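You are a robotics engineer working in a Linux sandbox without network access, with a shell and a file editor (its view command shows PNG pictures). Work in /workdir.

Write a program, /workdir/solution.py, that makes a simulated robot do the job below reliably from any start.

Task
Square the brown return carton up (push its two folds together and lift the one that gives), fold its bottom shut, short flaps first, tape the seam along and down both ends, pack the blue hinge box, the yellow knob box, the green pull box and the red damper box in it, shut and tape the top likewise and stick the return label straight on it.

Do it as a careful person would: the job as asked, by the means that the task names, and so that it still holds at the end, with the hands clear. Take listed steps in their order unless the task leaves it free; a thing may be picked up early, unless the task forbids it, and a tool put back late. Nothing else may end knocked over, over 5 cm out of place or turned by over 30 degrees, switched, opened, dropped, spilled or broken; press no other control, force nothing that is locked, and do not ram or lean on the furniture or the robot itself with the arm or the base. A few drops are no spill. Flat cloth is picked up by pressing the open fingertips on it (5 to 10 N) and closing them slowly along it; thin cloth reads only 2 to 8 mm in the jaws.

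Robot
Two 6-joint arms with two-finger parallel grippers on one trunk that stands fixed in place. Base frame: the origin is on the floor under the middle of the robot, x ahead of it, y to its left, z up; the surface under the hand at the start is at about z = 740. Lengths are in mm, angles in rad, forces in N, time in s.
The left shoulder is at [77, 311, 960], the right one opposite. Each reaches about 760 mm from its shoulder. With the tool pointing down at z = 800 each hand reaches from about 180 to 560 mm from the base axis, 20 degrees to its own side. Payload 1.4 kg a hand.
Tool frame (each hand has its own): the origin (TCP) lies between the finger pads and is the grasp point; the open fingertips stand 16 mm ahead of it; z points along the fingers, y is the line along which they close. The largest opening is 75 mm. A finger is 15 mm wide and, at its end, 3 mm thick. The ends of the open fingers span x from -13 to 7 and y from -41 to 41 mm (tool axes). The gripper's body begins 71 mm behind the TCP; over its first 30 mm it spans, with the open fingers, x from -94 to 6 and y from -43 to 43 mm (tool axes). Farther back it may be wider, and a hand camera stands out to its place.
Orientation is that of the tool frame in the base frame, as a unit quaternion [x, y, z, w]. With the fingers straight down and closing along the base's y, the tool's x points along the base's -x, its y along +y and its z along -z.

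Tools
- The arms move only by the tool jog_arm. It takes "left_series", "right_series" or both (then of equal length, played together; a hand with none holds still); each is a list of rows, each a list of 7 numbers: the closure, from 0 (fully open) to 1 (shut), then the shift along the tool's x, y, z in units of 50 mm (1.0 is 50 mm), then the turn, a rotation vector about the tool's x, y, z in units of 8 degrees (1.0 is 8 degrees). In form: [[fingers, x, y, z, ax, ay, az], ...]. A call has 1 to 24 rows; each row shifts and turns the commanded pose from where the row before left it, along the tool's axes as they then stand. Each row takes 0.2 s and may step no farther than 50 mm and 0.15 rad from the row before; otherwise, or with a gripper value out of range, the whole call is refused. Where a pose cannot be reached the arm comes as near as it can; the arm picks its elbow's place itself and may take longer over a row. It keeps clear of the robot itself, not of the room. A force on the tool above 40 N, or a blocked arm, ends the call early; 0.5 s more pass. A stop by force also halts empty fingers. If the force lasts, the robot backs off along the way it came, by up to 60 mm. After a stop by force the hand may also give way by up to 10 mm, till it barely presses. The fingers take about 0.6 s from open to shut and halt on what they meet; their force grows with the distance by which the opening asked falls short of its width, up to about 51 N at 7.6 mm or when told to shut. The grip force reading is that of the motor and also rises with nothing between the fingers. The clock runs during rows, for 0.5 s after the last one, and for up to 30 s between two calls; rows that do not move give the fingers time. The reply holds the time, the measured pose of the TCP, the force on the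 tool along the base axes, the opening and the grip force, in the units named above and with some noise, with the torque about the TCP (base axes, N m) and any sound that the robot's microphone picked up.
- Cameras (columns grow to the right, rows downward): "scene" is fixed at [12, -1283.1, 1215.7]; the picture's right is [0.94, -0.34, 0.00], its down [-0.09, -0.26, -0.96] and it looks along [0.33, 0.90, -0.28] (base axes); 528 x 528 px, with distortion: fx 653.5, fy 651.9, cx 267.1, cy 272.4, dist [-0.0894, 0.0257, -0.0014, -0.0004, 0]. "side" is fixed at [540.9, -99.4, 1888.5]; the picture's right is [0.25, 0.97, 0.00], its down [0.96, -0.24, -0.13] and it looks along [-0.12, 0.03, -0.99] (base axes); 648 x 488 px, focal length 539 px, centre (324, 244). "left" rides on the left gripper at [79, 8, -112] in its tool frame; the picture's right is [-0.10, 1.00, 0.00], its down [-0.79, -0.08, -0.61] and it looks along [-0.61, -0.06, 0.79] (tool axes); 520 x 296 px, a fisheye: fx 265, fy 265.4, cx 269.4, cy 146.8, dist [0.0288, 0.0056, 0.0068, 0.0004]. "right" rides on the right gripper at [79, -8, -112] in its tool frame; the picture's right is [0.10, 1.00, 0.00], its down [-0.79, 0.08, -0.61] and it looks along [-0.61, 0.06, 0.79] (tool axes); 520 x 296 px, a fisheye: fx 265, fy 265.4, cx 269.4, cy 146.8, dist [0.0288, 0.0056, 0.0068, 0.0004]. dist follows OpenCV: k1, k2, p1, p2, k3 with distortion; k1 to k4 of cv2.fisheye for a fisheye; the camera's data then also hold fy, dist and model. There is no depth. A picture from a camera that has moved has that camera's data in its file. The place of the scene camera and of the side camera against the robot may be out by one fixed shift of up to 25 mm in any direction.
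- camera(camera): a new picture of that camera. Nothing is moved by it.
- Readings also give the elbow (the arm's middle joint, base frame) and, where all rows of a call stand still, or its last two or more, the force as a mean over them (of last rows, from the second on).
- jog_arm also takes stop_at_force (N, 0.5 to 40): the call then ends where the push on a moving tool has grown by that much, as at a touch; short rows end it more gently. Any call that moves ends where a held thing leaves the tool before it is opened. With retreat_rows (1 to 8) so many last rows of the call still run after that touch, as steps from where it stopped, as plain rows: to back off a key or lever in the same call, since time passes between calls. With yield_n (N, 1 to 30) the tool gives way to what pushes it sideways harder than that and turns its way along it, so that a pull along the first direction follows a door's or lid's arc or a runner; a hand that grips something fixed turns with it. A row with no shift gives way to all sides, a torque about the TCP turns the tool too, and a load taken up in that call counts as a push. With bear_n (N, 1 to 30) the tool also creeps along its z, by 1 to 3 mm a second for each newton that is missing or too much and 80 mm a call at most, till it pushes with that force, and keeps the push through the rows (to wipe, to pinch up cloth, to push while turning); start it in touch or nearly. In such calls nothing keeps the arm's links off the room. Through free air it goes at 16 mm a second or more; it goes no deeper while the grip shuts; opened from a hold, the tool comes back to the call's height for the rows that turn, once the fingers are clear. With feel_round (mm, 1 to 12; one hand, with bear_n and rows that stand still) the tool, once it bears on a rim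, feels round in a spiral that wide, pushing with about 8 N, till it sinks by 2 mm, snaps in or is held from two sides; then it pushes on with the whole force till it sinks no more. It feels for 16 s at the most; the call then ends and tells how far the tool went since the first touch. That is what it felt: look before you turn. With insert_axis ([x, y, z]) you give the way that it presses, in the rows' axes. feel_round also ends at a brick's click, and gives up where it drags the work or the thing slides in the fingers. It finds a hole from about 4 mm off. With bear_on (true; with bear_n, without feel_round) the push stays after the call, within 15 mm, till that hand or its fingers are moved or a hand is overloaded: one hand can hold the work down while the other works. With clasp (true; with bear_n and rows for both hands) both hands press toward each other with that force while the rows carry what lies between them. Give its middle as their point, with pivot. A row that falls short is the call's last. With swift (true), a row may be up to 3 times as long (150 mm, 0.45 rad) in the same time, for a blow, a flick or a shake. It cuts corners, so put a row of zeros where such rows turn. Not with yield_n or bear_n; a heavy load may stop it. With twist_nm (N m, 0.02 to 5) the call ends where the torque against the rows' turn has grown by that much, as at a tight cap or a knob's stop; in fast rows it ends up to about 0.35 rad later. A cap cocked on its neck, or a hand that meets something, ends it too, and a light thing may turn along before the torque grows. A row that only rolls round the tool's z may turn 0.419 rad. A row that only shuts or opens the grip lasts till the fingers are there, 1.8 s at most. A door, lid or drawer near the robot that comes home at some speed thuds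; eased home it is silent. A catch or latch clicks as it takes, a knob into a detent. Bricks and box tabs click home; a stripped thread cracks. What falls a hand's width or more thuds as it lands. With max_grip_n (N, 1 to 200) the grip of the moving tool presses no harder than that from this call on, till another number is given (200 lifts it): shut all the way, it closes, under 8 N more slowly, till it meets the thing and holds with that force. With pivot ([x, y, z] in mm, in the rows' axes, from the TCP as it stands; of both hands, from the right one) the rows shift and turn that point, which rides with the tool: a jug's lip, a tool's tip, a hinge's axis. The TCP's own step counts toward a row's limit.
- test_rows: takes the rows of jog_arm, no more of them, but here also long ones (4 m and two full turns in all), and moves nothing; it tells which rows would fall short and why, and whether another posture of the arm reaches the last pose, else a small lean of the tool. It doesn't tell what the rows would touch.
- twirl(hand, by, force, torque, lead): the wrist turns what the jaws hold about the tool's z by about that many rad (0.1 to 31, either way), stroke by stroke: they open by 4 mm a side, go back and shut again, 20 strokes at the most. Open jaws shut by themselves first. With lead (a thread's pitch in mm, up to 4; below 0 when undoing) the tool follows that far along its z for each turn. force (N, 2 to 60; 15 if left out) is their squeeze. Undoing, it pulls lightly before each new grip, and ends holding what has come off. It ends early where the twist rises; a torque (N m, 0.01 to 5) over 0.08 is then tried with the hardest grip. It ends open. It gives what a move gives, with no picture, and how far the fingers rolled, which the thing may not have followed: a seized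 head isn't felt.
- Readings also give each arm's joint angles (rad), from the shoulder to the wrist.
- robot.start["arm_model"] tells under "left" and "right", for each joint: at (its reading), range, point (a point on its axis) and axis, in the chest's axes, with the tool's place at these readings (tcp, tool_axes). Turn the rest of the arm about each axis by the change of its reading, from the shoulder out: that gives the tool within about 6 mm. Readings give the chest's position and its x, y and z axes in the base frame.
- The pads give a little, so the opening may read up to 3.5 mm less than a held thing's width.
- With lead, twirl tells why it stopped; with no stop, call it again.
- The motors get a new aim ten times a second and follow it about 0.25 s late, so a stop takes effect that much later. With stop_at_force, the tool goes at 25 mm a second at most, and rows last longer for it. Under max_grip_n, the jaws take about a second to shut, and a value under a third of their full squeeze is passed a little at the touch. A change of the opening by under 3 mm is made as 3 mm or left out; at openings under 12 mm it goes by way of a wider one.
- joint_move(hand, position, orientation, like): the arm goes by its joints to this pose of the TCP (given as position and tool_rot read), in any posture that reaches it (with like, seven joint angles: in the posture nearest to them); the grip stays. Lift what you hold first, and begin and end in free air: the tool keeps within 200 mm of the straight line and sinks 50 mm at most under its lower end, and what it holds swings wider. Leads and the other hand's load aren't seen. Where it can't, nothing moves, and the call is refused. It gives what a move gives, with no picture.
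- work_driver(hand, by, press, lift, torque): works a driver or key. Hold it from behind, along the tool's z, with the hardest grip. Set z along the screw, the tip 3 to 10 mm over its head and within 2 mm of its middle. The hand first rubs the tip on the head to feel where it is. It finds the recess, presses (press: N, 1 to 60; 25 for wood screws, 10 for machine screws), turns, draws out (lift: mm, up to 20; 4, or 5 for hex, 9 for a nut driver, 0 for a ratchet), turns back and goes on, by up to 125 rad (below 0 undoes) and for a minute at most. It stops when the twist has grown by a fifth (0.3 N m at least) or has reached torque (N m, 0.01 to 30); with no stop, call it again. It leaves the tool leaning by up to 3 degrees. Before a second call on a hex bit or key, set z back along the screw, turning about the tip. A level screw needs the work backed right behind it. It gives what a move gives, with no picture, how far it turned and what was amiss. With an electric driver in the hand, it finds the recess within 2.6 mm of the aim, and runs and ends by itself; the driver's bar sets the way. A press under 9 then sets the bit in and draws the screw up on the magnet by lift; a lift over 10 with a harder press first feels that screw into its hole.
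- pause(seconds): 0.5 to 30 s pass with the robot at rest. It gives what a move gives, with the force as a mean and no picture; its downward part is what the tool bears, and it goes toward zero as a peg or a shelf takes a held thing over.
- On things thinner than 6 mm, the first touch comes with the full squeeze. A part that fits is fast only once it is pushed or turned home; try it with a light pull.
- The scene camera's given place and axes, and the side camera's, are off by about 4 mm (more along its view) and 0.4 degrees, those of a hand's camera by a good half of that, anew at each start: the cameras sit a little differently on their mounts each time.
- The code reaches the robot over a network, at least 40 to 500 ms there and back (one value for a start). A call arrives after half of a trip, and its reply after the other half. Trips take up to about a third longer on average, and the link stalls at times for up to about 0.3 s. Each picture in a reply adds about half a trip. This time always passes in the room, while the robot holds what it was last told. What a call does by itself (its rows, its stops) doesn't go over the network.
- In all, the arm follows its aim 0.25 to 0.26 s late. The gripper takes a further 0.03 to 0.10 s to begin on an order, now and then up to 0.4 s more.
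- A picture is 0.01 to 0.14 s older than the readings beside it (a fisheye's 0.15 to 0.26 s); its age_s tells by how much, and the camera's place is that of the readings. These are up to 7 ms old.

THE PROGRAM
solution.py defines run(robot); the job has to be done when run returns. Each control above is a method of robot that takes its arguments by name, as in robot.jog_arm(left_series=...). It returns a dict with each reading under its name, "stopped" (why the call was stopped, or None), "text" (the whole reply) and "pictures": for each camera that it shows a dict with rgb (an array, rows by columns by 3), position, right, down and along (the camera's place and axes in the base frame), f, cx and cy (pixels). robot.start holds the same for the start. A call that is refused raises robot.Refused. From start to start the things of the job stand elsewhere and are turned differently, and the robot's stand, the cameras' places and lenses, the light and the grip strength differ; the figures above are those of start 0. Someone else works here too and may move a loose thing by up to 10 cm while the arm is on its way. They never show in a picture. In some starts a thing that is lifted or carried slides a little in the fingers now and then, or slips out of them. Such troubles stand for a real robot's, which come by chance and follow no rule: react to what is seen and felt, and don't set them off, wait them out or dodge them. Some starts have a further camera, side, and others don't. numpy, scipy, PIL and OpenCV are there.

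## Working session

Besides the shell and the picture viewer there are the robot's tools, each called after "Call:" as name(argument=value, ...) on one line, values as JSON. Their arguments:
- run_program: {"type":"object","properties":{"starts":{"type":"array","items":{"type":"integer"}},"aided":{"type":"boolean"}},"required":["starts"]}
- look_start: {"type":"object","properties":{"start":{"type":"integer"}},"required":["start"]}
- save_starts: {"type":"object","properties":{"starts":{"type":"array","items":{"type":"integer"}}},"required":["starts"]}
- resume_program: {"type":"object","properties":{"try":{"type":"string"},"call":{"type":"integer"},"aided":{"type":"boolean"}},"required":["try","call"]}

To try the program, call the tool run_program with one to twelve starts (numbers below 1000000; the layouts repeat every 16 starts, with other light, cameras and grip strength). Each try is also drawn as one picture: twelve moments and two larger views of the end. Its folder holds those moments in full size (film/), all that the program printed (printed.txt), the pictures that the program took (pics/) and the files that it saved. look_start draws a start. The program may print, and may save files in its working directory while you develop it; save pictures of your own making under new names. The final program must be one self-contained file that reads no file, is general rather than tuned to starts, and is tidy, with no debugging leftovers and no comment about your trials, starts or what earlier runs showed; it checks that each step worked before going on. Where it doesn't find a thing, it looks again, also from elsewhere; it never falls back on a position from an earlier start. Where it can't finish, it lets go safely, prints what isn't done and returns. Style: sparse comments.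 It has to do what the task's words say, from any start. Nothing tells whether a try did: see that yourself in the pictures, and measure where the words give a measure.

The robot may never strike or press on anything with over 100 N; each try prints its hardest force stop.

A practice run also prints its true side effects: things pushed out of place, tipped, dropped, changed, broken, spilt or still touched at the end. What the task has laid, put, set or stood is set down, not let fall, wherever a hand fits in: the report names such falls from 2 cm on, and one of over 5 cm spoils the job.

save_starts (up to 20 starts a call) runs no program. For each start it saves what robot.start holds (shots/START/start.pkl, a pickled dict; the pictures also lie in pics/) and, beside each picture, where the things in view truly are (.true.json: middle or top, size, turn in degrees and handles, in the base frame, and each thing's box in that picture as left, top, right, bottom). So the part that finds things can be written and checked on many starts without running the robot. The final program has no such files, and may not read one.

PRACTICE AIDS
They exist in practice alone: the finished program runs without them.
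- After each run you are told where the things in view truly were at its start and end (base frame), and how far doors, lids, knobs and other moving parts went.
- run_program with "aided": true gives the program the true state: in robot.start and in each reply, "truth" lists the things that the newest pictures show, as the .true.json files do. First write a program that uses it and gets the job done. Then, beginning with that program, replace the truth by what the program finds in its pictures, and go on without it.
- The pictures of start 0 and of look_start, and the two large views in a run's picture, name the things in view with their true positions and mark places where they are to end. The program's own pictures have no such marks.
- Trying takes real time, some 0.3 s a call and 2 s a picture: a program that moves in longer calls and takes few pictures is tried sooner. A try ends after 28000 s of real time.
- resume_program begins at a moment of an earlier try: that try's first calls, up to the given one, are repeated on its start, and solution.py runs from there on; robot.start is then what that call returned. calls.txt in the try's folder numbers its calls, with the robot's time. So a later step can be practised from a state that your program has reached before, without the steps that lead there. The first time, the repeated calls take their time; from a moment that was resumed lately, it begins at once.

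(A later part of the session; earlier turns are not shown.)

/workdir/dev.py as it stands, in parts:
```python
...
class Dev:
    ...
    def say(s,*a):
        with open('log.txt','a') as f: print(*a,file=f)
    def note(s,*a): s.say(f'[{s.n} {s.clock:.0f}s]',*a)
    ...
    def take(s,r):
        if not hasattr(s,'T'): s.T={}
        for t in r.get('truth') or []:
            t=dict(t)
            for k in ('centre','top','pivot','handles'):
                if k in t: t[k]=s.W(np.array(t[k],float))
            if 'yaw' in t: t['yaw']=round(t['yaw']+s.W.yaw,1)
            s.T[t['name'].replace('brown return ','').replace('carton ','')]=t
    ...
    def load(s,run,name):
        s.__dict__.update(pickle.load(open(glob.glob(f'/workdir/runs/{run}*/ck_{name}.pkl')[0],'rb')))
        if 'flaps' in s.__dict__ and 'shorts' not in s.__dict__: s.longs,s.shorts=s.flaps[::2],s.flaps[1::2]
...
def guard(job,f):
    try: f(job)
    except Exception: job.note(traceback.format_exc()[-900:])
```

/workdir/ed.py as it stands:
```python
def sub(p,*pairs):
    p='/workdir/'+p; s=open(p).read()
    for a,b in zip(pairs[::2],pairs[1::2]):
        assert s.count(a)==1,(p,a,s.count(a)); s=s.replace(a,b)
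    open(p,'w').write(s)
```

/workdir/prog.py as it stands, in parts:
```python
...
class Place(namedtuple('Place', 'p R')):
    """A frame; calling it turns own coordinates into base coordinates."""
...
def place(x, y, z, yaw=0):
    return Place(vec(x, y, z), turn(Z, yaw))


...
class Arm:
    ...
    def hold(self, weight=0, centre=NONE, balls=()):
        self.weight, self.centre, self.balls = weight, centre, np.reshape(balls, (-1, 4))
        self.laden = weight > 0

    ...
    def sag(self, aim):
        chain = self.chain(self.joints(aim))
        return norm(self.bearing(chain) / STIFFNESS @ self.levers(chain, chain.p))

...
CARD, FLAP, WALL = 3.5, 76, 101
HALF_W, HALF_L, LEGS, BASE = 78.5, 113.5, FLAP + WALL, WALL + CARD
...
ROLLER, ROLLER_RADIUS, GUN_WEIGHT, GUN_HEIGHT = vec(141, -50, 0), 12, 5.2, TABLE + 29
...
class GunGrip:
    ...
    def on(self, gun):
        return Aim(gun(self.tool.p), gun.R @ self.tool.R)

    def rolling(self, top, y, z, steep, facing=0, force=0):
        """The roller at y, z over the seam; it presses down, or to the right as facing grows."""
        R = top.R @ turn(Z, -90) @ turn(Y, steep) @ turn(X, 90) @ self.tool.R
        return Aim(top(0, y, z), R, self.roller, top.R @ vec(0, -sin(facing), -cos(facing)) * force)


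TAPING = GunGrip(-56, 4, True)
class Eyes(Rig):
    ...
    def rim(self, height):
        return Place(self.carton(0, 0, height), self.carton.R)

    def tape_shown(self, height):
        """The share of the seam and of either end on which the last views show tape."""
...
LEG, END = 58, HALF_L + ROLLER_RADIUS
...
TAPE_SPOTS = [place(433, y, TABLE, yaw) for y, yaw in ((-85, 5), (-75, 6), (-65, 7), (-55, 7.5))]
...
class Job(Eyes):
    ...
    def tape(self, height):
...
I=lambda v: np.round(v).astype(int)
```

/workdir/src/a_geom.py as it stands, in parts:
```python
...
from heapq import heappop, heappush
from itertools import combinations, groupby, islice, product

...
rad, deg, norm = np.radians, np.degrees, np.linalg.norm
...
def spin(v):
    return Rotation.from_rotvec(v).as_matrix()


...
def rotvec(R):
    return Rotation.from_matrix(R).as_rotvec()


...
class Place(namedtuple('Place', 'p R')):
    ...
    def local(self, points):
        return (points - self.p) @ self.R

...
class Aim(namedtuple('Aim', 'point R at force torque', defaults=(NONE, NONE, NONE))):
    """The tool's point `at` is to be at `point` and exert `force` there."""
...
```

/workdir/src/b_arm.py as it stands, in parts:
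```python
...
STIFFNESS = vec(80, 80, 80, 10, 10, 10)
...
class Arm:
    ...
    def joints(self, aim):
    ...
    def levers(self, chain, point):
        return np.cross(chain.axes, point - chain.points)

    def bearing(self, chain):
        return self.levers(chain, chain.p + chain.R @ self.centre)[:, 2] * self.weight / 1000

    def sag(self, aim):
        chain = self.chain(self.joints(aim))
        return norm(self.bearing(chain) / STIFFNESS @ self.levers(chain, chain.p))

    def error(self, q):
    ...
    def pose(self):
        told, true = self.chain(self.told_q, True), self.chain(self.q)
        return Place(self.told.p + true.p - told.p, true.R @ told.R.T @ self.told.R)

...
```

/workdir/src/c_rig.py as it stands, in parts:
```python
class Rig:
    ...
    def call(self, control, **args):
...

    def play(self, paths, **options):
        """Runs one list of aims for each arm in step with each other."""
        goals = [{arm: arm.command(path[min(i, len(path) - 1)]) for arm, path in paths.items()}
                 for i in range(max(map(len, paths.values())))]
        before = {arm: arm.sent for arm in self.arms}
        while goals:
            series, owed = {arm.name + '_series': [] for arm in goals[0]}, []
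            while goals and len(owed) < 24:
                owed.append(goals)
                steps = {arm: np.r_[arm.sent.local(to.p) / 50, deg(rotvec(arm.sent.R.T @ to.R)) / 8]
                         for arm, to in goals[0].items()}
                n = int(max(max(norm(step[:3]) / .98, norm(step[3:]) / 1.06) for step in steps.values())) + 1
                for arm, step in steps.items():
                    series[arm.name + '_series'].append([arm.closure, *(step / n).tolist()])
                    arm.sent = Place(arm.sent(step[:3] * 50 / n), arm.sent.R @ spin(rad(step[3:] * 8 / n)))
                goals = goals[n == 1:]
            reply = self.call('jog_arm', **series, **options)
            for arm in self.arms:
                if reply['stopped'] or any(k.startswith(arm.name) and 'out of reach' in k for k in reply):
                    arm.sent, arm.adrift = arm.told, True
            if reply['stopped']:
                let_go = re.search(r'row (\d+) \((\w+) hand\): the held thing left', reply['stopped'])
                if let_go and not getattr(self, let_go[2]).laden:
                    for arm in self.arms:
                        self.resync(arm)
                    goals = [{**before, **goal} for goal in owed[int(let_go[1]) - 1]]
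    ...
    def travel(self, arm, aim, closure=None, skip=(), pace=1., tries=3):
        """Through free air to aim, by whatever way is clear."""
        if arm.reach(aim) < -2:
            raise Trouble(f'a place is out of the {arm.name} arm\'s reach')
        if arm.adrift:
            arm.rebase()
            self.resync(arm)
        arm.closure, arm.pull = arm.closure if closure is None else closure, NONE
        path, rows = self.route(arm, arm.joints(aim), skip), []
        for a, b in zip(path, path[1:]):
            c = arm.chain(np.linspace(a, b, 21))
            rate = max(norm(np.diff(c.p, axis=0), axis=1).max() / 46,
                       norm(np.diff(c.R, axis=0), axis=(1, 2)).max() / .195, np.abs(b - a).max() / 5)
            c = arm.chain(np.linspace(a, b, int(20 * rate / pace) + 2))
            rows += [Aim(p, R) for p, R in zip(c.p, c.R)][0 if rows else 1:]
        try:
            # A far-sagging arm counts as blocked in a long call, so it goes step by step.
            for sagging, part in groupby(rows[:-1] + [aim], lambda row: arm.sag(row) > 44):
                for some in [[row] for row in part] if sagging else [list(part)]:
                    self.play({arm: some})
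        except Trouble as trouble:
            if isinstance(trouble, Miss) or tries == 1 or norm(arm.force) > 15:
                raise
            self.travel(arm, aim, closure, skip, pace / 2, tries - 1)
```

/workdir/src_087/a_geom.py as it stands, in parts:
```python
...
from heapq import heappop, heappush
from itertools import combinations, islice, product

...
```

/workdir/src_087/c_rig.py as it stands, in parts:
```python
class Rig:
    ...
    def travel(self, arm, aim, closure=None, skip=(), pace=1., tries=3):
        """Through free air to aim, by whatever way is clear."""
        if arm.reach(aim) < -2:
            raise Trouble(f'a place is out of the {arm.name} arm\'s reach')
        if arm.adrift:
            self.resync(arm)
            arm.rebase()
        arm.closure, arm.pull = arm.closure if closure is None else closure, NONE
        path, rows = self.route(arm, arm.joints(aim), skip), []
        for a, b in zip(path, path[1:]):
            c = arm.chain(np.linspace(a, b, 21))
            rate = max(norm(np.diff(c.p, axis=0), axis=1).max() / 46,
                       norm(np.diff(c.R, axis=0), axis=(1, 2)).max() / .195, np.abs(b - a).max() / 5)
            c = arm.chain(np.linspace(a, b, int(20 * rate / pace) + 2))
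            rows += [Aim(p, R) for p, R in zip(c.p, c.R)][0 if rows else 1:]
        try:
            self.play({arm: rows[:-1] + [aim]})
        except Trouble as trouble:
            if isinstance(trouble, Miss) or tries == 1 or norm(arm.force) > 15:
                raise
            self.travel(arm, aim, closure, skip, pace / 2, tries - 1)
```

```bash
cd /workdir && cat src/j_pack.py src/k_label.py; cat aid.py; cat dev.py; cat mk_final.py
```

```text
    # packing

    def box_grips(self, name, box):
        """Ways to grip the box across its width, the plainest first, each as the tool's place in the box's frame."""
        length, width, height = BOXES[name]
        options = sorted(product((0, 10, 20, 30, 40, 48), (0, -8, 8), (0, .5)), key=lambda option: np.abs(option) @ (1, 4, 15))
        for (lean, side, off), flip in product(options, (0, 180)):
            R = turn(Z, flip)
            tip = R @ vec(-off * (length / 2 - 18), 0, max(height / 2 - 20, 9 + abs(side) / 2 - height / 2))
            yield Aim(box(tip), box.R @ R @ down(0, lean, side), TIP), max(1 - (width + 24) / OPENING, 0), lean == side == off == 0

    def box_room(self, name, box, *skip):
        """How freely the box would lie there."""
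        length, width, _ = BOXES[name]
        spine = box(np.outer((-1, 0, 1), X) * (length - width + 10) / 2)
        return min(self.inside_table(spine).min(), *[distance(spine, b).min() for b in self.blocks(name, *skip)]) - width / 2

    def take_box(self, name, box, aim, closure):
        """Grips and lifts the box; tells where it sits in the hand."""
        left, size = self.left, BOXES[name]
        self.travel(left, aim.by(45 * Z).back(10), closure)
        seen = self.check_stayed(name, left)
        box, aim = seen, aim.carried(box, seen)
        self.go(left, aim.by(16 * Z).back(14), step=15)
        self.settle(left)
        self.st('over', left)
        self.go(left, aim, step=10)
        self.st('down', left)
        self.grip(left, 1, 14)
        self.st('box', left)
        if abs(left.opening - size[1]) > 12:
            raise Miss(f'the {name} box was missed')
        hand = left.pose
        held = Place(hand.local(box.p), hand.R.T @ box.R)
        balls = [(*held(x, 0, 0), size[1] / 2) for x in np.linspace(-1, 1, 4) * (size[0] - size[1] + 10) / 2]
        left.hold(1.2, held.p, balls)
        self.put_back = partial(self.lay_box, name, box, aim)
        del self.room[name]
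        self.go(left, aim.by(45 * Z), step=12)
        return held

    def release_box(self, size):
        self.left.hold()
        self.grip(self.left, max(1 - (size[1] + 8) / OPENING, 0))

    def lay_box(self, name, box, aim):
        left = self.left
        self.travel(left, aim.by(40 * Z), pace=.7)
        self.go(left, aim.by(-1 * Z), step=8)
        self.release_box(BOXES[name])
        self.go(left, aim.by(45 * Z).back(10), step=15)
        self.enter(name, box)

    def bring_near(self, name, box, aim, closure):
        """Moves the box to where the hand can take it from straight above."""
        left, size = self.left, BOXES[name]
        tool = Place(box.local(aim.point), box.R.T @ aim.R)

        def grip_at(spot):
            return Aim(spot(tool.p), spot.R @ tool.R, TIP)

        def rate(spot):
            aims = [grip_at(spot), Aim(spot(0, 0, size[2] / 2 - 20), down(heading(-grip_at(spot).R[:, 0])), TIP)]
            room = self.box_room(name, spot) - 12
            return room - 100 if room < 0 else min(room, self.ease(left, aims, closure, [name, 'table']))

        ahead = 180 * (tool.R[0, 0] > 0)
        spots = [Place(left.base * (1, 1, 0) + turn(Z, a) @ vec(r, 0, box.p[2]), turn(Z, a + ahead))
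                 for r, a in product(range(280, 470, 20), range(-40, 80, 5))]
        spot = choose(sorted(spots, key=lambda s: norm(s.p - box.p)), rate, 15, 0, f'to set the {name} box down')
        self.take_box(name, box, aim, closure)
        self.lay_box(name, spot, grip_at(spot))

    def rake(self, name, box):
        """Hooks the fingertips over the box's far edge and draws it nearer."""
        left, size = self.left, BOXES[name]
        bearing = heading(box.p - left.base)
        slant = wrap(box.yaw + 90 - bearing, 180)
        across, toward = turn(Z, bearing + slant) @ X, turn(Z, bearing + slant / 2) @ -X

        def stroke(way, lean, part):
            hook = Aim(box.p + across * (size[1] / 2 + 14) + Z * (size[2] / 2 - 14 / np.tan(rad(lean))),
                       down(bearing + part * slant, lean), vec(7, 0, 16))
            drawn = hook.by(toward * way)._replace(R=down(bearing + part * slant, max(lean - way / 5, 45)))
            return [hook.by(25 * Z + 25 * toward), hook.by(12 * Z), hook.push(-2 * Z), drawn.push(-2 * Z), drawn.by(40 * Z)]

        def rate(option):
            room = self.box_room(name, Place(box.p + toward * option[0], box.R), 'work')
            return min(room + 5, self.ease(left, stroke(*option), .6, [name, 'work'], tips=False))

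        aims = stroke(*choose(product((100, 70, 40), (45, 50, 55, 60, 64), (1, .5, 0)), rate, 3, -6, f'to draw the {name} box nearer'))
        self.note('rake', round(norm(aims[3].point - aims[2].point)), I(aims[0].R[:, 2] * 100))
        self.travel(left, aims[0], .6)
        self.go(left, aims[1], step=10)
        self.settle(left)
        self.go(left, *aims[2:], step=9)

    def put_in(self, name, held, slot):
        left, size = self.left, BOXES[name]
        spot = self.carton
        R = spot.R @ turn(Y, -6 * np.sign(slot[0])) @ turn(X, 1) @ turn(Z, -90 if held.R[0, 0] < 0 else 90) @ held.R.T

        def over(z):
            return left.tipped(Aim(spot(*slot[:2], z + size[2] / 2), R, held.p), np.interp(z, (120, 200), (0, 10)))

        self.travel(left, over(BASE + FLAP + 35), pace=.7)
        self.go(left, over(BASE + FLAP - 20), step=15)
        self.settle(left)
        self.go(left, over(120), over(slot[2] + 25), step=14)
        self.settle(left)
        self.go(left, over(slot[2] + 1), step=6)
        self.st('in', left); self.tell(name)
        self.release_box(size)
        self.go(left, over(120), step=20)
        self.dump('inside', [self.look(left)], box=name)
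        self.go(left, over(BASE + FLAP + 35), step=20)
        self.tell(name)

    def get_ready(self, name):
        """Turns and moves the box until it is out of the way and can be taken from above; gives that grip."""
        left = self.left
        for _ in range(7):
            box = self.find(name, left)
            grip = next((g for g in self.box_grips(name, box) if left.reach(g[0], g[0].by(45 * Z)) > 2
                         and self.ease(left, [g[0]], g[1], [name, 'table', 'work']) > 0), None)
            self.note(name, I(box.p), round(box.yaw), grip and (I(grip[0].R[:, 2] * 100), grip[2]))
            if grip is None:
                self.rake(name, box)
            elif grip[2] and not self.in_the_way(name):
                return box, grip[0], grip[1]
            else:
                self.bring_near(name, box, *grip[:2])
        raise Trouble(f'the {name} box cannot be got hold of')

    def in_the_way(self, name):
        length, width, _ = BOXES[name]
        spine = self.places[name](np.outer((-1, 0, 1), X) * (length - width + 10) / 2)
        return any(distance(spine, block).min() < width / 2 + 10 for block in self.room.get('work', ()))

    def make_room(self, block, every=False):
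        """Takes the boxes out of block, the nearest first."""
        self.rest(self.right)
        self.room['work'] = [block]
        try:
            for name in sorted(BOXES, key=lambda name: norm(self.places[name].p - self.left.base)):
                if every or self.in_the_way(name):
                    self.handle(self.left, name, lambda: self.get_ready(name))
        finally:
            del self.room['work']

    def pack(self, name):
        self.stand_at(PACK_SPOT, BASE, 2.5)
        self.rest(self.right)
        if name in self.room:
            self.handle(self.left, name, lambda: self.put_in(name, self.take_box(name, *self.get_ready(name)), SLOTS[name]))
        self.find_carton(Stance(BASE))


    # the label

    @staticmethod
    def label_grip(label, slant, pitch=33, y=-42, z=0):
        return Aim(label(0, y, z), label.R @ turn(X, -pitch) @ turn(Z, 90 + slant) @ frame(X, Y), TIP)

    def peeling(self, label, slant, pitch):
        return [self.label_grip(label, slant, pitch, y, z) for y, z in ((-80, 3), (-42, 3), (-52, 10), (-75, 30), (-100, 95))]

    def laying(self, label, slant):
        return [self.label_grip(label, slant, 33, y, z) for y, z in ((-28, 90), (-15, 70), (-22, 55), (-30, 40), (-36, 22), (-39, 7))]

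    @staticmethod
    def label_place(carton):
        return Place(carton(-33, 0, BASE + CARD), carton.R)

    @staticmethod
    def fed_label(feeder):
        return Place(feeder(0, -26, 75), feeder.R)

    def last_stand(self):
        """Slides the shut carton to where it is clear of the gun's place and the label can be laid."""
        right, label, balls = self.right, self.fed_label(self.places['feeder']), self.gun_home(GUN_BALLS[:, :3])
        self.peel = choose(sorted(product(range(-30, 51, 10), (25, 30, 35, 40)), key=lambda grip: abs(grip[0]) + 2 * grip[1]), lambda grip: self.ease(
            right, self.peeling(label, *grip), .6, ['feeder', 'gun', 'carton'], tips=False), 10, -5, 'to take the label')

        def rate(spot):
            block = spot.block((-HALF_W, -HALF_L, 0), (HALF_W, HALF_L, BASE))
            return min((distance(balls, block) - GUN_BALLS[:, 3]).min() - 35, distance(label.p, block) - 150,
                       self.ease(right, self.laying(self.label_place(spot), self.peel[0]), 1, ['carton', 'gun']))

        spots = [place(430, y, TABLE, yaw) for yaw in (0, -10, -20) for y in range(-20, 161, 20)]
        spot = choose(spots, rate, 12, -20, 'for the carton')
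        self.note('last stand', self.peel, I(spot.p), round(spot.yaw))
        self.stand_at(spot, BASE)

    def take_label(self):
        right = self.right
        feeder = self.find('feeder', right)
        label = self.find_label(self.views, self.fed_label(feeder))
        if label is None:
            raise Trouble('there is no label on the feeder')
        slant = self.peel[0]
        pitch = choose(range(25, 46, 5), lambda pitch: self.ease(right, self.peeling(label, slant, pitch), .6, ['feeder'], tips=False),
                       10, -10, 'to take the label')
        aims = self.peeling(label, slant, pitch)
        self.travel(right, aims[0], .6)
        self.check_stayed('feeder', right)
        self.settle(right)
        self.go(right, aims[1], step=10)
        self.grip(right, 1)
        self.go(right, *aims[2:], step=8)
        hanging = Place(aims[-1].point, label.R @ turn(X, -pitch - 14))
        right.hold(balls=[(*right.pose.local(hanging(x, y, 0)), 20) for x, y in product((-22, 22), (10, 45, 85))])

    def lay_label(self):
        """Holds the label over its place, straightens it by the other hand's camera and lays it on, far end first."""
        left, right = self.arms
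        spot, slant = self.label_place(self.carton), self.peel[0]
        self.travel(right, self.laying(spot, slant)[0], pace=.6)
        self.settle(right)
        right.hold()
        self.room['label'] = [spot.block((-45, -50, 0), (45, 60, 105))]
        label = self.find_label(self.circle(left, spot(0, 0, 60), 4, 230, 320, 15), Place(spot(0, 0, 62), spot.R), 42)
        del self.room['label']
        if label is None:
            raise Miss('the label was missed')
        change = turn(Z, wrap(spot.yaw - label.yaw))
        aims = self.laying(Place(spot.p + change @ (spot.p - label.p) * (1, 1, 0), change @ spot.R), slant)
        self.go(right, aims[0], step=4, swing=1)
        self.settle(right)
        self.go(right, *aims[1:], step=6)
        self.tell('return label')
        tack = self.dabs(spot, [15], 1)[0]
        self.travel(left, tack.by(40 * Z), 1)
        self.go(left, tack.by(8 * Z), step=15)
        self.press(left, tack, 6)
        self.grip(right, .85)
        self.labelled = True
        self.go(right, *[aims[-1].by(spot.R @ vec(0, y, z)) for y, z in ((-23, 3), (-41, 13), (-50, 45))], step=5)
        self.go(left, tack, tack.by(12 * Z), step=8)
        self.tell('return label')

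    def dabs(self, label, places, closure):
        """Aims for the left fingertips, side by side, at places along the label."""
        def way(lean):
            return [Aim(label(0, y, 0), label.R @ down(-90, lean), vec(4, 0, 16)) for y in places]

        return way(choose((25, 35, 15, 45), lambda lean: self.ease(self.left, way(lean), closure, ['carton']), 12, -5, 'to press the label'))

    def stick_label(self):
        left, right = self.arms
        if not self.labelled:
            self.handle(right, 'feeder', lambda: (self.take_label(), self.lay_label()))
        self.rest(right)
        spot = self.label_place(self.carton)
        dabs = self.dabs(spot, range(48, -49, -12), .4)
        self.travel(left, dabs[0].by(20 * Z), .4)
        self.go(left, *[aim for dab in dabs for aim in (dab.by(8 * Z), dab, dab.push(-11 * Z), dab, dab.by(8 * Z))], dabs[-1].by(40 * Z))
        self.find_carton(Stance(BASE, *SHUT))
        spot = self.label_place(self.carton)
        label = self.find_label(self.views, spot)
        self.tell('return label')
        if label is None or abs(wrap(label.yaw - spot.yaw)) > 6:
            raise Trouble('the label does not lie straight')
from dev import *
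STEPS='survey parked square stood short long taped cleared tipped open green blue red yellow short2 long2 taped2 freed gun label rest'.split()
class Aid(Dev,Job):
    def work(s,first='survey',last=None):
        for n,(_,*f) in list(zip(STEPS,s.steps()))[STEPS.index(first):STEPS.index(last)+1 if last else None]:
            s.attempt(*f)
            if n=='survey': s.align()
            s.save(n)
"""Development harness: logging, checkpoints, truth."""
import sys,pickle,os,glob,time,traceback
sys.path.insert(0,'/workdir')
import prog
from prog import *
np.set_printoptions(precision=1,suppress=True,linewidth=200)
I=lambda v: np.round(v).astype(int)
CAL={12:[-1.1,.14,.6,.95,-1.82,.4, .1,-.1,1.1,1.2,1.3,-4.8]}
STD=[h+'_'+k for h in ('left','right') for k in ('position','tool_rot','wrist_force','torque','opening','gripper_force','joint angles','elbow')]+['stopped','clock','chest position','chest axes','text','pictures','truth','sound']
NAME={'carton':'carton','gun':'red tape gun','feeder':'label feeder','label':'return label','blue':'blue hinge box','yellow':'yellow knob box','green':'green pull box','red':'red damper box'}
def shell_truth(T,h,lying):
    m=(T['carton']['centre']+T['back wall']['centre'])/2; yaw=wrap(T['carton']['yaw']+90,180); c=place(*m[:2],0,yaw)
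    if lying: c=Place(c(-(76-(h-101))/2,0,0),c.R)
    end='bottom' if h==LEGS else 'top'; A=[]
    for side in (FAR,LEFT,NEAR,RIGHT):
        dirn=c.R@turn(Z,side)@X
        if lying: A.append(0); continue
        k=max((k for k in T if k.endswith(end+' flap')),key=lambda k:(T[k]['centre']-m)@dirn); A.append(T[k]['now'])
    o=c.local(T['back wall']['centre'])-c.local(T['carton']['centre']); o=o*np.sign(o[2 if lying else 0])
    return np.r_[c.p[:2],yaw,deg(np.arcsin(np.clip(o[1]/153.5,-1,1))),A]
class Dev:
    n=0; W=place(0,0,0);  quiet=False; clock=0; keep=False
    def say(s,*a):
        with open('log.txt','a') as f: print(*a,file=f)
    def note(s,*a): s.say(f'[{s.n} {s.clock:.0f}s]',*a)
    def call(s,control,**args):
        r=super().call(control,**args); s.n+=1; s.clock=r.get('clock',s.clock); s.take(r)
        if control=='camera' and s.keep:
            c=dict(r['pictures'][args['camera']]); c.update(cam=args['camera'],n=s.n,truth=r.get('truth'))
            pickle.dump(c,open(f'shot_{s.n:04d}_{c["cam"]}.pkl','wb'))
        extra=[f'{k[:70]}: {str(v)[:110]}' for k,v in r.items() if k not in STD and not any(w in k for w in ('allow a turn','taken','mean force','stops so far','stopped in')) and control!='camera']
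        if extra or r.get('stopped'): s.note(r.get('stopped') or '',*extra)
        if r.get('stopped') and 'held thing' not in r['stopped'] or 'thud' in str(r.get('heard')):
            for a in s.arms: a.name in str(r.get("stopped")) and s.note("  at",a.name[0],I(deg(a.q)),'p',I(a.pose.p),'told',I(a.told.p),'sent',I(a.sent.p),'F',I(a.force),'o',round(a.opening))
            if s.T: s.tell()
        return r
    def take(s,r):
        if not hasattr(s,'T'): s.T={}
        for t in r.get('truth') or []:
            t=dict(t)
            for k in ('centre','top','pivot','handles'):
                if k in t: t[k]=s.W(np.array(t[k],float))
            if 'yaw' in t: t['yaw']=round(t['yaw']+s.W.yaw,1)
            s.T[t['name'].replace('brown return ','').replace('carton ','')]=t
    def st(s,tag,*arms):
        for a in arms: s.note(tag,a.name[0],I(a.pose(a.aim.at)),'miss',I(s.miss(a)),I(deg(rotvec(a.aim.R@a.pose.R.T))),'F',I(a.force),'o',round(a.opening))
    def tell(s,*names,cam='scene',tag=''):
        if not s.T: return
        if cam: s.keep=True; s.call('camera',camera=cam); s.keep=False
        c=s.T['carton']; o=f"{tag} carton {I(c['centre'])} yaw {c['yaw']:.0f} tilt {c['tilt']} |"
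        for n,t in sorted(s.T.items()):
            if 'now' in t and n!='back wall' and abs(t['now'])>.9: o+=' '+''.join(w[0] for w in n.split()[:2])+' %.0f'%t['now']
        for n in names:
            n=next((k for k in s.T if k.startswith(n+' ') and k.endswith('box')),n)
            if n in s.T: o+=f" | {n} {I(s.T[n]['centre'])} {s.T[n].get('yaw')} {s.T[n].get('tilt')}"
        s.note(o)
    def save(s,name):
        s.wait(.5); d={k:v for k,v in s.__dict__.items() if k not in ('robot','put_back')}
        pickle.dump(d,open(f'ck_{name}.pkl','wb')); s.note('CHECKPOINT',name)
    def load(s,run,name):
        s.__dict__.update(pickle.load(open(glob.glob(f'/workdir/runs/{run}*/ck_{name}.pkl')[0],'rb')))
        if 'flaps' in s.__dict__ and 'shorts' not in s.__dict__: s.longs,s.shorts=s.flaps[::2],s.flaps[1::2]
    def align(s):
        if not s.T: return
        ns=['carton',*BOXES]; A=np.array([s.places[n].p[:2] for n in ns]); B=np.array([s.T[NAME[n]]['centre'][:2] for n in ns])
        k=norm(A-B,axis=1)<30; A,B=A[k],B[k]
        a,b=A-A.mean(0),B-B.mean(0); th=deg(np.arctan2(np.sum(b[:,0]*a[:,1]-b[:,1]*a[:,0]),np.sum(a*b)))
        s.W=Place(np.r_[A.mean(0),0]-turn(Z,th)@np.r_[B.mean(0),0],turn(Z,th)); T=list(s.T.values()); s.take(dict(truth=T))
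        s.note('survey',I(s.W.p),round(th,1),*[f'{n} {s.err(n,s.places[n])} q{q*100:.0f}' for n,q in zip(LOOKS,s.qualities)])
    def err(s,n,spot):
        t=s.T.get(NAME[n])
        return I(np.r_[(spot.p-t['centre'])[:2],wrap(spot.yaw-t['yaw'],180 if n in BOXES else 360)]) if t else ''
    def report(s,name,views,spot,q):
        s.note('found',name,I(np.r_[spot.p[:2],spot.yaw]),'err',s.err(name.split()[0],spot),f'q{q*100:.0f}'); s.dump(name,views)
    def report_shell(s,views,x,q,h,lying,shorts,longs):
        s.note('shell',I(x),'err',I(x-shell_truth(s.T,h,lying)) if 'back wall' in s.T else '',f'q{q*100:.0f}')
        s.dump('lying' if lying else 'rim',views,height=h,short=shorts[0],long=longs[0],shorts=shorts,longs=longs,x=x,q=q)
    def report_label(s,views,x,q):
        s.note('label',I(x),'err',s.err('label',place(x[0],x[1],0,x[2])),f'q{q*100:.0f}'); s.dump('label',views,x=x)
    def dump(s,name,views,**k):
        for v in views: v.__dict__.pop('tone',None)
        pickle.dump(dict(views=views,T=s.T,room=s.room,places=s.places,table=s.table,carton=getattr(s,'carton',None),**k),open(f'views_{s.n:04d}_{name.replace(" ","_")}.pkl','wb'))
def guard(job,f):
    try: f(job)
    except Exception: job.note(traceback.format_exc()[-900:])
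import glob,re,sys,ast
src=''.join(open(f).read() for f in sorted(glob.glob('/workdir/src/[a-y]_*.py')))
dev=re.compile(r"\s*self\.(note|st|tell|dump|report|report_shell|report_label|qualities\.append)\(")
out=[l for l in src.split('\n') if not dev.match(l)]
src='\n'.join(out).replace('self.table, self.places, self.qualities = place(x, y, 0, yaw), {}, []','self.table, self.places = place(x, y, 0, yaw), {}')
src=src.replace("except Miss as miss:","except Miss:").replace("""            spot, quality = self.search(views, name, 3)
            self.enter(name, spot)""","            self.enter(name, self.search(views, name, 3)[0])")
ast.parse(src); assert not re.search(r'\bI\(|scene',src)
open('/workdir/final.py','w').write(src)
```

```bash
cd /workdir && cat lg; for s in 46 34 40 39; do echo == $s; grep -h "roller" runs/095_start$s/log.txt | cut -c1-150 | head -14; done; cat t22.py
```

```text
#!/usr/bin/env python3
# lg run from to [grep]
import sys,re,glob
for d in sorted(glob.glob(f'/workdir/runs/{sys.argv[1]}*')):
    L=open(d+'/log.txt').read().split('\n'); a,b=sys.argv[2:4]; g=sys.argv[4] if len(sys.argv)>4 else '.'
    i=next((i for i,l in enumerate(L) if l.endswith('CHECKPOINT '+a)),-1 if a=='-' else None)
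    if i is None: continue
    j=next((j for j,l in enumerate(L) if j>i and l.endswith('CHECKPOINT '+b)),len(L)); print('==',d.split('/')[-1])
    for l in L[i+1:j]:
        if l and not l.startswith(' ') and re.search(g,l): print(re.sub(r'\[ ','[',re.sub(r' +',' ',re.sub(r'^\[(\d+) \d+s\]',r'\1',l)))[:150])
== 46
[384 811s] roller [   0 -119  -17] [-126  -17   80  -90    6] [ 0.6  0.1 -0.8] [0. 0. 0.]
[401 832s] roller [ -3 -93   6] [-92  12  78   0  12] [2.9 0.5 0. ] [0. 0. 0.]
[404 835s] roller [ -1 -67   7] [-70  12  70   0  12] [3.3 0.7 0. ] [0. 0. 0.]
[435 876s] roller [  0 130  -1] [130   0  15  90   0] [ 0.5  0.  -0.7] [0. 0. 0.]
[440 882s] roller [  0 130  -8] [130 -10   0  90   0] [ 0.3  0.4 -0.7] [0. 0. 0.]
[462 912s] roller [  6 128 -61] [126 -58   0  90   0] [ 1.   0.1 -0.9] [ 0.9 -2.3  0. ]
[1131 2224s] roller [  -1 -117  -17] [-126  -17   80  -90    6] [-0.6 -0.1  0.1] [0. 0. 0.]
[1148 2245s] roller [ -1 -90  10] [-90  12  78   0  12] [ 0.5 -0.1  0. ] [0. 0. 0.]
[1151 2248s] roller [  0 -73  10] [-70  12  70   0  12] [0.1 0.6 0. ] [0. 0. 0.]
[1182 2290s] roller [  0 132  -1] [130   0  15  90   0] [ 0.3 -0.7 -0.9] [0. 0. 0.]
[1184 2293s] roller [  0 132  -9] [130 -10  15  90   0] [ 0.5 -1.  -1.1] [0. 0. 0.]
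[1206 2323s] roller [  0 132 -63] [126 -58  15  90   0] [ 0.3 -0.6 -1.1] [ 5.8 -4.5  0. ]
== 34
[404 704s] roller [   1 -119  -18] [-126  -17   80  -90    6] [-0.4 -0.   0.2] [0. 0. 0.]
[421 718s] roller [ -1 -94   9] [-92  12  78   0  12] [0.4 0.1 0. ] [0. 0. 0.]
[424 721s] roller [ -1 -72  10] [-70  12  70   0  12] [0.3 0.8 0. ] [0. 0. 0.]
[455 752s] roller [ -1 130   0] [130   0  15  90   0] [ 0.7 -0.4 -0.6] [0. 0. 0.]
[460 756s] roller [ -1 130 -10] [130 -10   0  90   0] [ 0.7 -0.1 -0.4] [0. 0. 0.]
[482 778s] roller [  6 128 -61] [126 -58   0  90   0] [ 0.9  0.1 -0.6] [ 0.6 -2.3  0. ]
[1156 1838s] roller [  -1 -120  -17] [-126  -17   80  -90    6] [ 2.8  0.3 -2.7] [0. 0. 0.]
[1173 1852s] roller [ -3 -95   8] [-93  12  78   0  12] [1.4 0.4 0. ] [0. 0. 0.]
[1176 1854s] roller [  0 -70   8] [-70  12  70   0  12] [1.5 0.8 0. ] [0. 0. 0.]
[1207 1885s] roller [  0 131  -1] [130   0  15  90   0] [ 0.7 -0.4 -0.5] [0. 0. 0.]
[1211 1888s] roller [  0 130 -10] [130 -10   5  90   0] [ 0.7 -0.1 -0.5] [0. 0. 0.]
[1317 2031s] roller [  -1 -118  -18] [-126  -17   80  -90    6] [ 3.1  0.3 -3.1] [0. 0. 0.]
[1334 2045s] roller [ -1 -93   9] [-91  12  78   0  12] [2.6 0.5 0. ] [0. 0. 0.]
[1337 2048s] roller [  0 -70  10] [-70  12  70   0  12] [2.7 0.6 0. ] [0. 0. 0.]
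== 40
[405 696s] roller [   1 -121  -16] [-126  -17   80  -90    6] [-3.2 -0.3  2.3] [0. 0. 0.]
[422 709s] roller [ -2 -96   9] [-94  12  78   0  12] [0.4 0.5 0. ] [0. 0. 0.]
[425 711s] roller [  0 -68  10] [-70  12  70   0  12] [0.5 0.8 0. ] [0. 0. 0.]
[456 740s] roller [ -1 130  -1] [130   0  15  90   0] [ 0.4 -0.7 -0.7] [0. 0. 0.]
[461 744s] roller [ -1 130 -10] [130 -10   0  90   0] [ 0.4 -0.5 -0.4] [0. 0. 0.]
[483 765s] roller [  3 128 -62] [126 -58   0  90   0] [ 0.4 -0.2 -0.6] [ 1.2 -3.6  0. ]
[1117 1749s] roller [   1 -120  -18] [-126  -17   80  -90    6] [ 0.2  0.  -0.4] [0. 0. 0.]
[1134 1762s] roller [ -2 -95   7] [-93  12  78   0  12] [1.7 0.4 0. ] [0. 0. 0.]
[1137 1765s] roller [ -1 -70   7] [-70  12  70   0  12] [2.1 0.6 0. ] [0. 0. 0.]
[1168 1795s] roller [  0 130   1] [130   0  15  90   0] [ 0.2 -0.6 -0.9] [0. 0. 0.]
[1170 1796s] roller [  0 132  -7] [130 -10  15  90   0] [ 0.5 -1.  -1.3] [0. 0. 0.]
[1192 1818s] roller [  3 128 -66] [126 -58  15  90   0] [ 0.3 -0.  -0.6] [ 1.6 -2.7  0. ]
== 39
[406 795s] roller [   0 -121  -17] [-126  -17   80  -90    6] [ 1.1  0.1 -1.2] [0. 0. 0.]
[423 812s] roller [ -1 -96   9] [-94  12  78   0  12] [1.5 0.2 0. ] [0. 0. 0.]
[426 815s] roller [  0 -70  10] [-70  12  70   0  12] [1.2 0.8 0. ] [0. 0. 0.]
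[457 852s] roller [  0 130  -1] [130   0  15  90   0] [ 0.6 -0.5 -0.9] [0. 0. 0.]
[462 857s] roller [ -1 129 -10] [130 -10   0  90   0] [ 0.7 -0.1 -0.8] [0. 0. 0.]
[484 883s] roller [  3 128 -62] [126 -58   0  90   0] [ 0.7 -0.1 -0.8] [ 2.5 -2.5  0. ]
[1233 2206s] roller [   0 -121  -17] [-126  -17   80  -90    6] [-2.2 -0.3  1.6] [0. 0. 0.]
[1250 2223s] roller [ -3 -96   7] [-94  12  78   0  12] [-1.   0.1  0. ] [0. 0. 0.]
[1253 2226s] roller [ -2 -73   8] [-70  12  70   0  12] [-1.  1.  0.] [0. 0. 0.]
[1284 2263s] roller [  0 130   0] [130   0  15  90   0] [ 0.1 -0.4 -0.8] [0. 0. 0.]
[1286 2265s] roller [  0 131  -8] [130 -10  15  90   0] [ 0.2 -0.6 -1.1] [0. 0. 0.]
[1483 2590s] roller [   0 -120  -16] [-126  -17   80  -90    6] [-0.8 -0.1  0.3] [0. 0. 0.]
[1500 2608s] roller [ -3 -95   6] [-93  12  78   0  12] [0.9 0.4 0. ] [0. 0. 0.]
[1503 2611s] roller [ -2 -71   7] [-70  12  70   0  12] [1.4 0.8 0. ] [0. 0. 0.]
from dev import *
s0=pickle.load(open('shots/0/start.pkl','rb')); A=Arm('right',s0); Lf=Arm('left',s0)
def margin(g,aim,Fy,Fz):
    A.hold(*g.load); c=A.chain(A.joints(aim)); J=A.levers(c,c.p)
    f=aim.force*0+Fy*vec(0,1,0)+Fz*Z
    tq=A.levers(c,aim.point)@f/1000+A.bearing(c)
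    lag=(tq/STIFFNESS)@J; lag[2]*=1.07
    return 29+4.5*norm(f+5.2*Z)-norm(lag)
def rate(lean,x,y,yaw,steep=80):
    g=GunGrip(-56,lean,True); out=[]
    for h in (LEGS,BASE):
        top=place(x,y,TABLE+h+CARD,yaw)
        m=min(margin(g,g.rolling(top,-END,z,steep),6.5,1) for z in (-58,-17))
        free=min(margin(g,g.rolling(top,-END,z,steep),0,f) for z,f in((-58,0),(16,1)))
        r1=A.reach(*[g.rolling(top,*a) for a in [(-END-25,-28,steep),(-END,-58,steep),(-END,16,steep),(-70,12,70),(20,12,55),(105,12,30),(END+5,0,15)]])
        low=next((s for s in range(0,31,5) if A.reach(*[g.rolling(top,END+5,z,s) for z in (-10,-58)])>4),99)
        cut=A.reach(*[g.rolling(top,*a) for a in [(END+6,-58,30),(END+25,-48,55),(END+90,30,55)]])
        out+=[m,free,r1,low,cut]
    return I(out)
if __name__=='__main__':
  print(rate(4,445,-85,5),rate(4,433,-85,5))
  for lean in (4,-10,-20,-30):
    for yaw in (5,15,25,35):
        for x,y in ((445,-85),(445,-45)): print(lean,yaw,y,*rate(lean,x,y,yaw))
```

```bash
cd /workdir && cat ed.py && cat solution.py && cat sol_aid.py && cat mm && sed -n 1,80p mock.py
```

```text
def sub(p,*pairs):
    p='/workdir/'+p; s=open(p).read()
    for a,b in zip(pairs[::2],pairs[1::2]):
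        assert s.count(a)==1,(p,a,s.count(a)); s=s.replace(a,b)
    open(p,'w').write(s)
import sys; sys.path.insert(0,'/workdir')
from aid import *
class B(Aid):
    log=False
    def play(s,paths,**o):
        try: super().play(paths,**o)
        finally:
            r=s.right
            if s.log and r in paths: s.say('  m',round(29+4.5*norm(r.force)-norm(r.sent.p-r.told.p)),I(r.sent.p-r.told.p),I(r.force),I(s.rim(LEGS+CARD).local(r.pose(TAPING.roller))))
def main(b):
    b.load('095_start32','long'); b.take(b.robot.start); r=b.right; rb=b.robot
    top=b.start_tape(LEGS); a=r.aim
    def jm(P):
        t=b.clock; y=b.call('joint_move',hand='right',position=P.p.tolist(),orientation=Rotation.from_matrix(P.R).as_quat().tolist()); r.sent=P; return round(b.clock-t,1)
    P0=r.sent
    for dz in (0,25,12,12,12,6,0,0,6,12,12):
        P=Place(P0.p+dz*Z,P0.R); t=jm(P); b.say('jm',dz,t,'lag',I(P.p-r.told.p),I(r.force))
    jm(P0)
    b.log=True
    with suppress(Trouble): b.first_leg(top)
def run(robot): guard(B(robot),main)
import sys; sys.path.insert(0,'/workdir')
from aid import *
def main(b): b.take(b.robot.start); b.work()
def run(robot): guard(Aid(robot),main)
#!/bin/bash
# mm first last layouts...
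export OMP_NUM_THREADS=1 OPENBLAS_NUM_THREADS=1; a=$1; b=$2; shift 2; cd /workdir
echo $@ | tr ' ' '\n' | xargs -P2 -I{} sh -c "timeout 280 python3 mock.py $a $b {} > v/m{} 2>&1"; for l in $@; do cat v/m$l; done | sed 's/  */ /g; s/\[ /[/g'
"""Kinematic stand-in: runs the job on believed places, reports reach and collision trouble."""
from aid import *
import inspect,t7
class Mock(Aid):
    t=0; verbose=1
    def __init__(s,lay):
        r=t7.R(); r.start=pickle.load(open('shots/0/start.pkl','rb')); super().__init__(r); s.bad=[]
        fs=[f for f in sorted(glob.glob('runs/*/ck_survey.pkl')) if int(f.split('start')[1].split('/')[0])%16==lay]; f=f'v/ck{lay}.pkl'
        if not fs and not os.path.exists(f):
            arms,V,T,s0=pickle.load(open(f'runs/077_start{lay+16}/survey.pkl','rb'))
            for v in V: v.past_arms=v.free
            s.arms=s.left,s.right=arms; s.room['unseen']=[]; s.take_stock(V); pickle.dump({k:v for k,v in s.__dict__.items() if k!='robot'},open(f,'wb'))
        s.__dict__.update(pickle.load(open(fs[-1] if fs else f,'rb'))); s.T={}
    def note(s,*a):
        if s.verbose>1 or a[0] in os.environ.get('N','').split(','): print('  ',*a)
    def st(s,*a,**k): pass
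    tell=save=dump=look=st
    def check_stayed(s,n,*a): return s.places[n]
    def hub(s): return np.ones(3,bool)
    def take_gun(s,g): s.right.opening=22; return super().take_gun(g)
    def call(s,c,**a): s.t+=a.get('seconds',.3); return {}
    def flag(s,m):
        fr=[f for f in inspect.stack() if f.function not in ('flag','play','move','go','follow','grip','settle','roll','press','travel','route','rest')][0]
        m=f'{fr.function}:{fr.lineno} {m}'
        if m not in s.bad[-3:]: s.bad.append(m); s.verbose and print('  ',m)
    def play(s,paths,**o):
        n=max(map(len,paths.values())); s.t+=.2*n+.8*(n//24+1); worst={}
        for i in range(n):
            for arm,p in paths.items():
                a=arm.aim=p[min(i,len(p)-1)]; arm.aim_q=q=arm.joints(a); arm.told_q=q-arm.error(q); arm.told=Place(*arm.chain(arm.told_q,True)[:2]); arm.sent=arm.told
            for arm in paths:
                q=arm.aim_q; names=[k for k,b in s.room.items() for _ in b]+['shoulder','other']; g=s.gaps(arm,q); g[list(FINGER_ENDS)]+=8
                if len(arm.balls): g[-len(arm.balls):,names.index('table')]+=40
                vals={'reach':(arm.leeway(q)-1,I(deg(q)))}
                for k in set(names)-{'carton','work',*([s.busy] if hasattr(s,'busy') else [])}: c=g[:,[n_==k for n_ in names]]; vals[k]=(c.min()-{'robot':4,'other':15}.get(k,0),c.min(1).argmin())
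                for k,v in vals.items():
                    if v[0]<worst.get((arm.name,k),(-.5,))[0]: worst[arm.name,k]=v
        if worst: s.flag(' '.join(f'{a[0]}/{k} {v[0]:.0f} {v[1]}' for (a,k),v in worst.items()))
    def route(s,arm,goal,skip):
        names=[k for k,b in s.room.items() if k not in skip for _ in b]+['shoulder','other']
        g=s.gaps(arm,np.array([arm.q,goal]),skip=skip)
        for e in (0,1):
            for j,k in enumerate(names):
                if g[e,:,j].min()<0: s.flag(f'travel {arm.name} {("starts","ends")[e]} in {k} {g[e,:,j].min():.0f} ball {g[e,:,j].argmin()}')
        return super().route(arm,goal,skip)
    def find(s,n,*arms): s.busy=n; s.rest(*arms); return s.places[n]
    def drag(s,a,b): super().drag(a,b); m=place(*b[:2],TABLE,b[2]); s.enter('carton',Place(m(-75,0,0),m.R))
    def find_carton(s,st,*o):
        s.rest(*s.arms); s.shear=0; s.stance=st; s.longs,s.shorts=vec(*[st.longs[0]]*2),vec(*[st.shorts[0]]*2); s.views=[]
        s.carton_lies(s.carton,st.height) if st.lying else s.carton_stands(s.carton,st.height,FLAP*cos(min(st.longs[0],st.shorts[0]))+4)
    def tape_shown(s,h): return 1
    def attempt(s,f,d=None): f()
    def pin_flat(s,f):
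        with suppress(Miss): super().pin_flat(f)
    def find_label(s,v,spot,droop=0): return spot
    def pinch_flap(s,*a):
        r=super().pinch_flap(*a); r[0].opening=3; return r
    def take_box(s,n,*a): s.left.opening=BOXES[n][1]; return super().take_box(n,*a)
    def rake(s,n,b):
        super().rake(n,b); s.enter(n,Place(s.left.aim.point*(1,1,0)+b.p*Z-40*unit((b.p-s.left.base)*(1,1,0)),b.R))
if __name__=='__main__':
    for lay in map(int,sys.argv[3:]):
        print('layout',lay); m=Mock(lay); m.verbose=int(os.environ.get('V',1))
        try: m.work(sys.argv[1],sys.argv[2])
        except Trouble as e: print('   TROUBLE',e,[f.name for f in traceback.extract_tb(sys.exc_info()[2])][2:5])
```

```bash
cd /workdir && cat > t.py <<'E'
from dev import *
s0=pickle.load(open('shots/0/start.pkl','rb')); A=Arm('right',s0)
A.hold(*TAPING.load)
for h in (LEGS,BASE):
  for sp in (TAPE_SPOTS[0],TAPE_SPOTS[-1]):
    top=Place(sp(0,0,h+CARD),sp.R)
    print([round(A.sag(TAPING.rolling(top,*a))) for a in [(-220,200-h,70),(-END-25,-28,80),(-END,-58,80),(-END,16,80),(-70,12,70),(20,12,55),(105,12,30),(END+5,0,15),(END,-58,0),(END,-58,15),(END+6,-58,30),(END+25,-48,55),(END+90,30,55)]])
print(A.sag(TAPING.on(place(330,-400,GUN_HEIGHT,-80))))
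E
python3 t.py
```

```text
[54, 52, 50, 51, 42, 33, 32, 34, 34, 33, 33, 34, 37]
[54, 52, 50, 51, 43, 34, 34, 36, 36, 35, 35, 35, 38]
[54, 50, 46, 50, 41, 32, 31, 33, 34, 33, 32, 33, 36]
[54, 50, 46, 50, 41, 33, 33, 35, 36, 35, 34, 34, 38]
14.786234357841392
```

```bash
cd /workdir && python3 - <<'E'
from ed import sub
sub('src/b_arm.py','''    def sag(self, aim):
        chain = self.chain(self.joints(aim))
        return norm(self.bearing(chain) / STIFFNESS @ self.levers(chain, chain.p))
''','''    def eased(self):
        """The motors' pose without the lead that friction takes under a far-sagging load; the arm stays put."""
        q = self.joints(Aim(*self.sent))
        chain = self.chain(q)
        give = self.bearing(chain) / STIFFNESS
        if norm(give @ self.levers(chain, chain.p)) < 41 or self.aim.force[2] < -5:
            return self.sent
        return Place(*self.chain(q - .3 * give)[:2])

    def row(self, step):
        self.sent = Place(self.sent(step[:3] * 50), self.sent.R @ spin(rad(step[3:] * 8)))
        return [self.closure, *step.tolist()]
''')
sub('src/c_rig.py','''            series, owed = {arm.name + '_series': [] for arm in goals[0]}, []
            while goals and len(owed) < 24:
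                owed.append(goals)
                steps = {arm: np.r_[arm.sent.local(to.p) / 50, deg(rotvec(arm.sent.R.T @ to.R)) / 8]
                         for arm, to in goals[0].items()}
                n = int(max(max(norm(step[:3]) / .98, norm(step[3:]) / 1.06) for step in steps.values())) + 1
                for arm, step in steps.items():
                    series[arm.name + '_series'].append([arm.closure, *(step / n).tolist()])
                    arm.sent = Place(arm.sent(step[:3] * 50 / n), arm.sent.R @ spin(rad(step[3:] * 8 / n)))
                goals = goals[n == 1:]
            reply = self.call('jog_arm', **series, **options)
''','''            series, owed = {arm: [] for arm in goals[0]}, [goals]
            while goals and len(owed) < 24:
                goals = goals[self.add_row(series, goals[0]):]
                owed.append(goals)
            eased = {arm: arm.eased() for arm in series}
            if any(eased[arm] is not arm.sent for arm in series):
                self.add_row(series, eased)
            reply = self.call('jog_arm', **{arm.name + '_series': rows for arm, rows in series.items()}, **options)
''','''    def play(self, paths, **options):
''','''    @staticmethod
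    def add_row(series, goal):
        """Adds a row toward the goal to each arm's series; tells whether it gets there."""
        steps = {arm: np.r_[arm.sent.local(to.p) / 50, deg(rotvec(arm.sent.R.T @ to.R)) / 8] for arm, to in goal.items()}
        n = int(max(max(norm(step[:3]) / .98, norm(step[3:]) / 1.06) for step in steps.values())) + 1
        for arm, step in steps.items():
            series[arm].append(arm.row(step / n))
        return n == 1

    def play(self, paths, **options):
''','''            # A far-sagging arm counts as blocked in a long call, so it goes step by step.
            for sagging, part in groupby(rows[:-1] + [aim], lambda row: arm.sag(row) > 44):
                for some in [[row] for row in part] if sagging else [list(part)]:
                    self.play({arm: some})
''','''            self.play({arm: rows[:-1] + [aim]})
''')
sub('src/a_geom.py','combinations, groupby, islice','combinations, islice')
E
python3 mk.py; cat > solution.py <<'E'
import sys; sys.path.insert(0,'/workdir')
from aid import *
class B(Aid):
    log=False
    def play(s,paths,**o):
        try: super().play(paths,**o)
        finally:
            r=s.right
            if r.weight and r in paths: s.say('  m',round(29+4.5*norm(r.force)-norm(r.sent.p-r.told.p)),I(r.sent.p-r.told.p),I(r.force),I(s.rim(LEGS+CARD).local(r.pose(TAPING.roller))),I(r.pull))
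def main(b):
    b.load('095_start32','long'); b.take(b.robot.start)
    b.tape(LEGS); b.note(b.tape_shown(LEGS))
def run(robot): guard(B(robot),main)
E
ls runs | tail -8
```

```text
095_start40
095_start41
095_start46
095_start47
096_start47
097_start47
098_start47
099_start32
```

Call:
resume_program(try="095_start32", call=465, aided=true)

```text
start 32: the program ran to its end; ended at 1087 s after 156 calls; force stops 0; side effects: none; picture: runs/100_start32/film.png
truly, at the start (base frame, mm): brown return carton middle [417.0, -74.0, 742.0], turned -14.0 degrees; blue hinge box middle [365.0, 320.0, 759.0], turned 141.0 degrees; brown return carton inside top [406.0, -117.0, 818.0], turned -14.0 degrees; yellow knob box middle [632.0, 295.0, 759.0], turned -140.0 degrees; green pull box middle [611.0, 143.0, 755.0], turned -161.0 degrees; red damper box middle [434.0, 185.0, 754.0], turned -39.0 degrees; return label middle [471.0, -536.0, 815.0], turned -78.0 degrees; label feeder middle [496.0, -530.0, 777.0], turned -78.0 degrees; red tape gun middle [468.0, -315.0, 769.0], turned -12.0 degrees; brown return carton left bottom flap middle [362.0, -148.0, 748.0], turned to 0.0 degrees (shut 90.0, open 0.0); brown return carton front bottom flap middle [395.0, -160.0, 742.0], turned to 0.0 degrees (shut 90.0, open 0.0)
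truly, at the end (base frame, mm): brown return carton middle [365.0, -102.0, 866.0], turned -84.0 degrees; blue hinge box middle [365.0, 320.0, 759.0], turned 141.0 degrees; brown return carton inside top [442.0, -93.0, 911.0], turned -84.0 degrees; yellow knob box middle [632.0, 295.0, 759.0], turned -140.0 degrees; green pull box middle [522.0, 380.0, 755.0], turned -170.0 degrees; red damper box middle [468.0, 265.0, 754.0], turned -5.0 degrees; return label middle [471.0, -536.0, 815.0], turned -78.0 degrees; brown return carton front bottom flap middle [403.0, -98.0, 917.0], turned to 90.4 degrees (shut 90.0, open 0.0); brown return carton left bottom flap middle [435.0, -17.0, 911.0], turned to 93.5 degrees (shut 90.0, open 0.0); brown return carton right bottom flap middle [448.0, -164.0, 911.0], turned to 94.1 degrees (shut 90.0, open 0.0); brown return carton back bottom flap middle [479.0, -84.0, 917.0], turned to 90.3 degrees (shut 90.0, open 0.0); brown return carton left wall middle [429.0, 21.0, 866.0], turned to 92.0 degrees (shut 90.0, open 0.0); brown return carton right wall middle [453.0, -202.0, 866.0], turned to 92.0 degrees (shut 90.0, open 0.0); brown return carton front top flap middle [365.0, -102.0, 778.0], turned to -1.0 degrees (shut 90.0, open 0.0); brown return carton back wall middle [517.0, -80.0, 866.0], turned to 88.0 degrees (shut 90.0, open 0.0); brown return carton left top flap middle [429.0, 21.0, 782.0], turned to 0.0 degrees (shut 90.0, open 0.0)
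truly, parts that move: brown return carton left bottom flap turns from 90 (shut) to 0 (open) degrees: 0 at the start, 0 to 93.5 on the way, 93.5 at the end; brown return carton front bottom flap turns from 90 (shut) to 0 (open) degrees: 0 at the start, 0 to 90.5 on the way, 90.4 at the end; brown return carton right bottom flap turns from 90 (shut) to 0 (open) degrees: 94.1 at the start, 94.1 to 94.1 on the way, 94.1 at the end; brown return carton right wall turns from 90 (shut) to 0 (open) degrees: 92.1 at the start, 92 to 92.1 on the way, 92 at the end; brown return carton back bottom flap turns from 90 (shut) to 0 (open) degrees: 53.2 at the start, 53.2 to 90.5 on the way, 90.3 at the end; brown return carton back wall turns from 90 (shut) to 0 (open) degrees: 87.9 at the start, 87.9 to 88 on the way, 88 at the end; brown return carton right top flap turns from 90 (shut) to 0 (open) degrees: -0 at the start, -0 to -0 on the way, -0 at the end; brown return carton front top flap turns from 90 (shut) to 0 (open) degrees: 1.9 at the start, -2.7 to 1.9 on the way, -1 at the end
```

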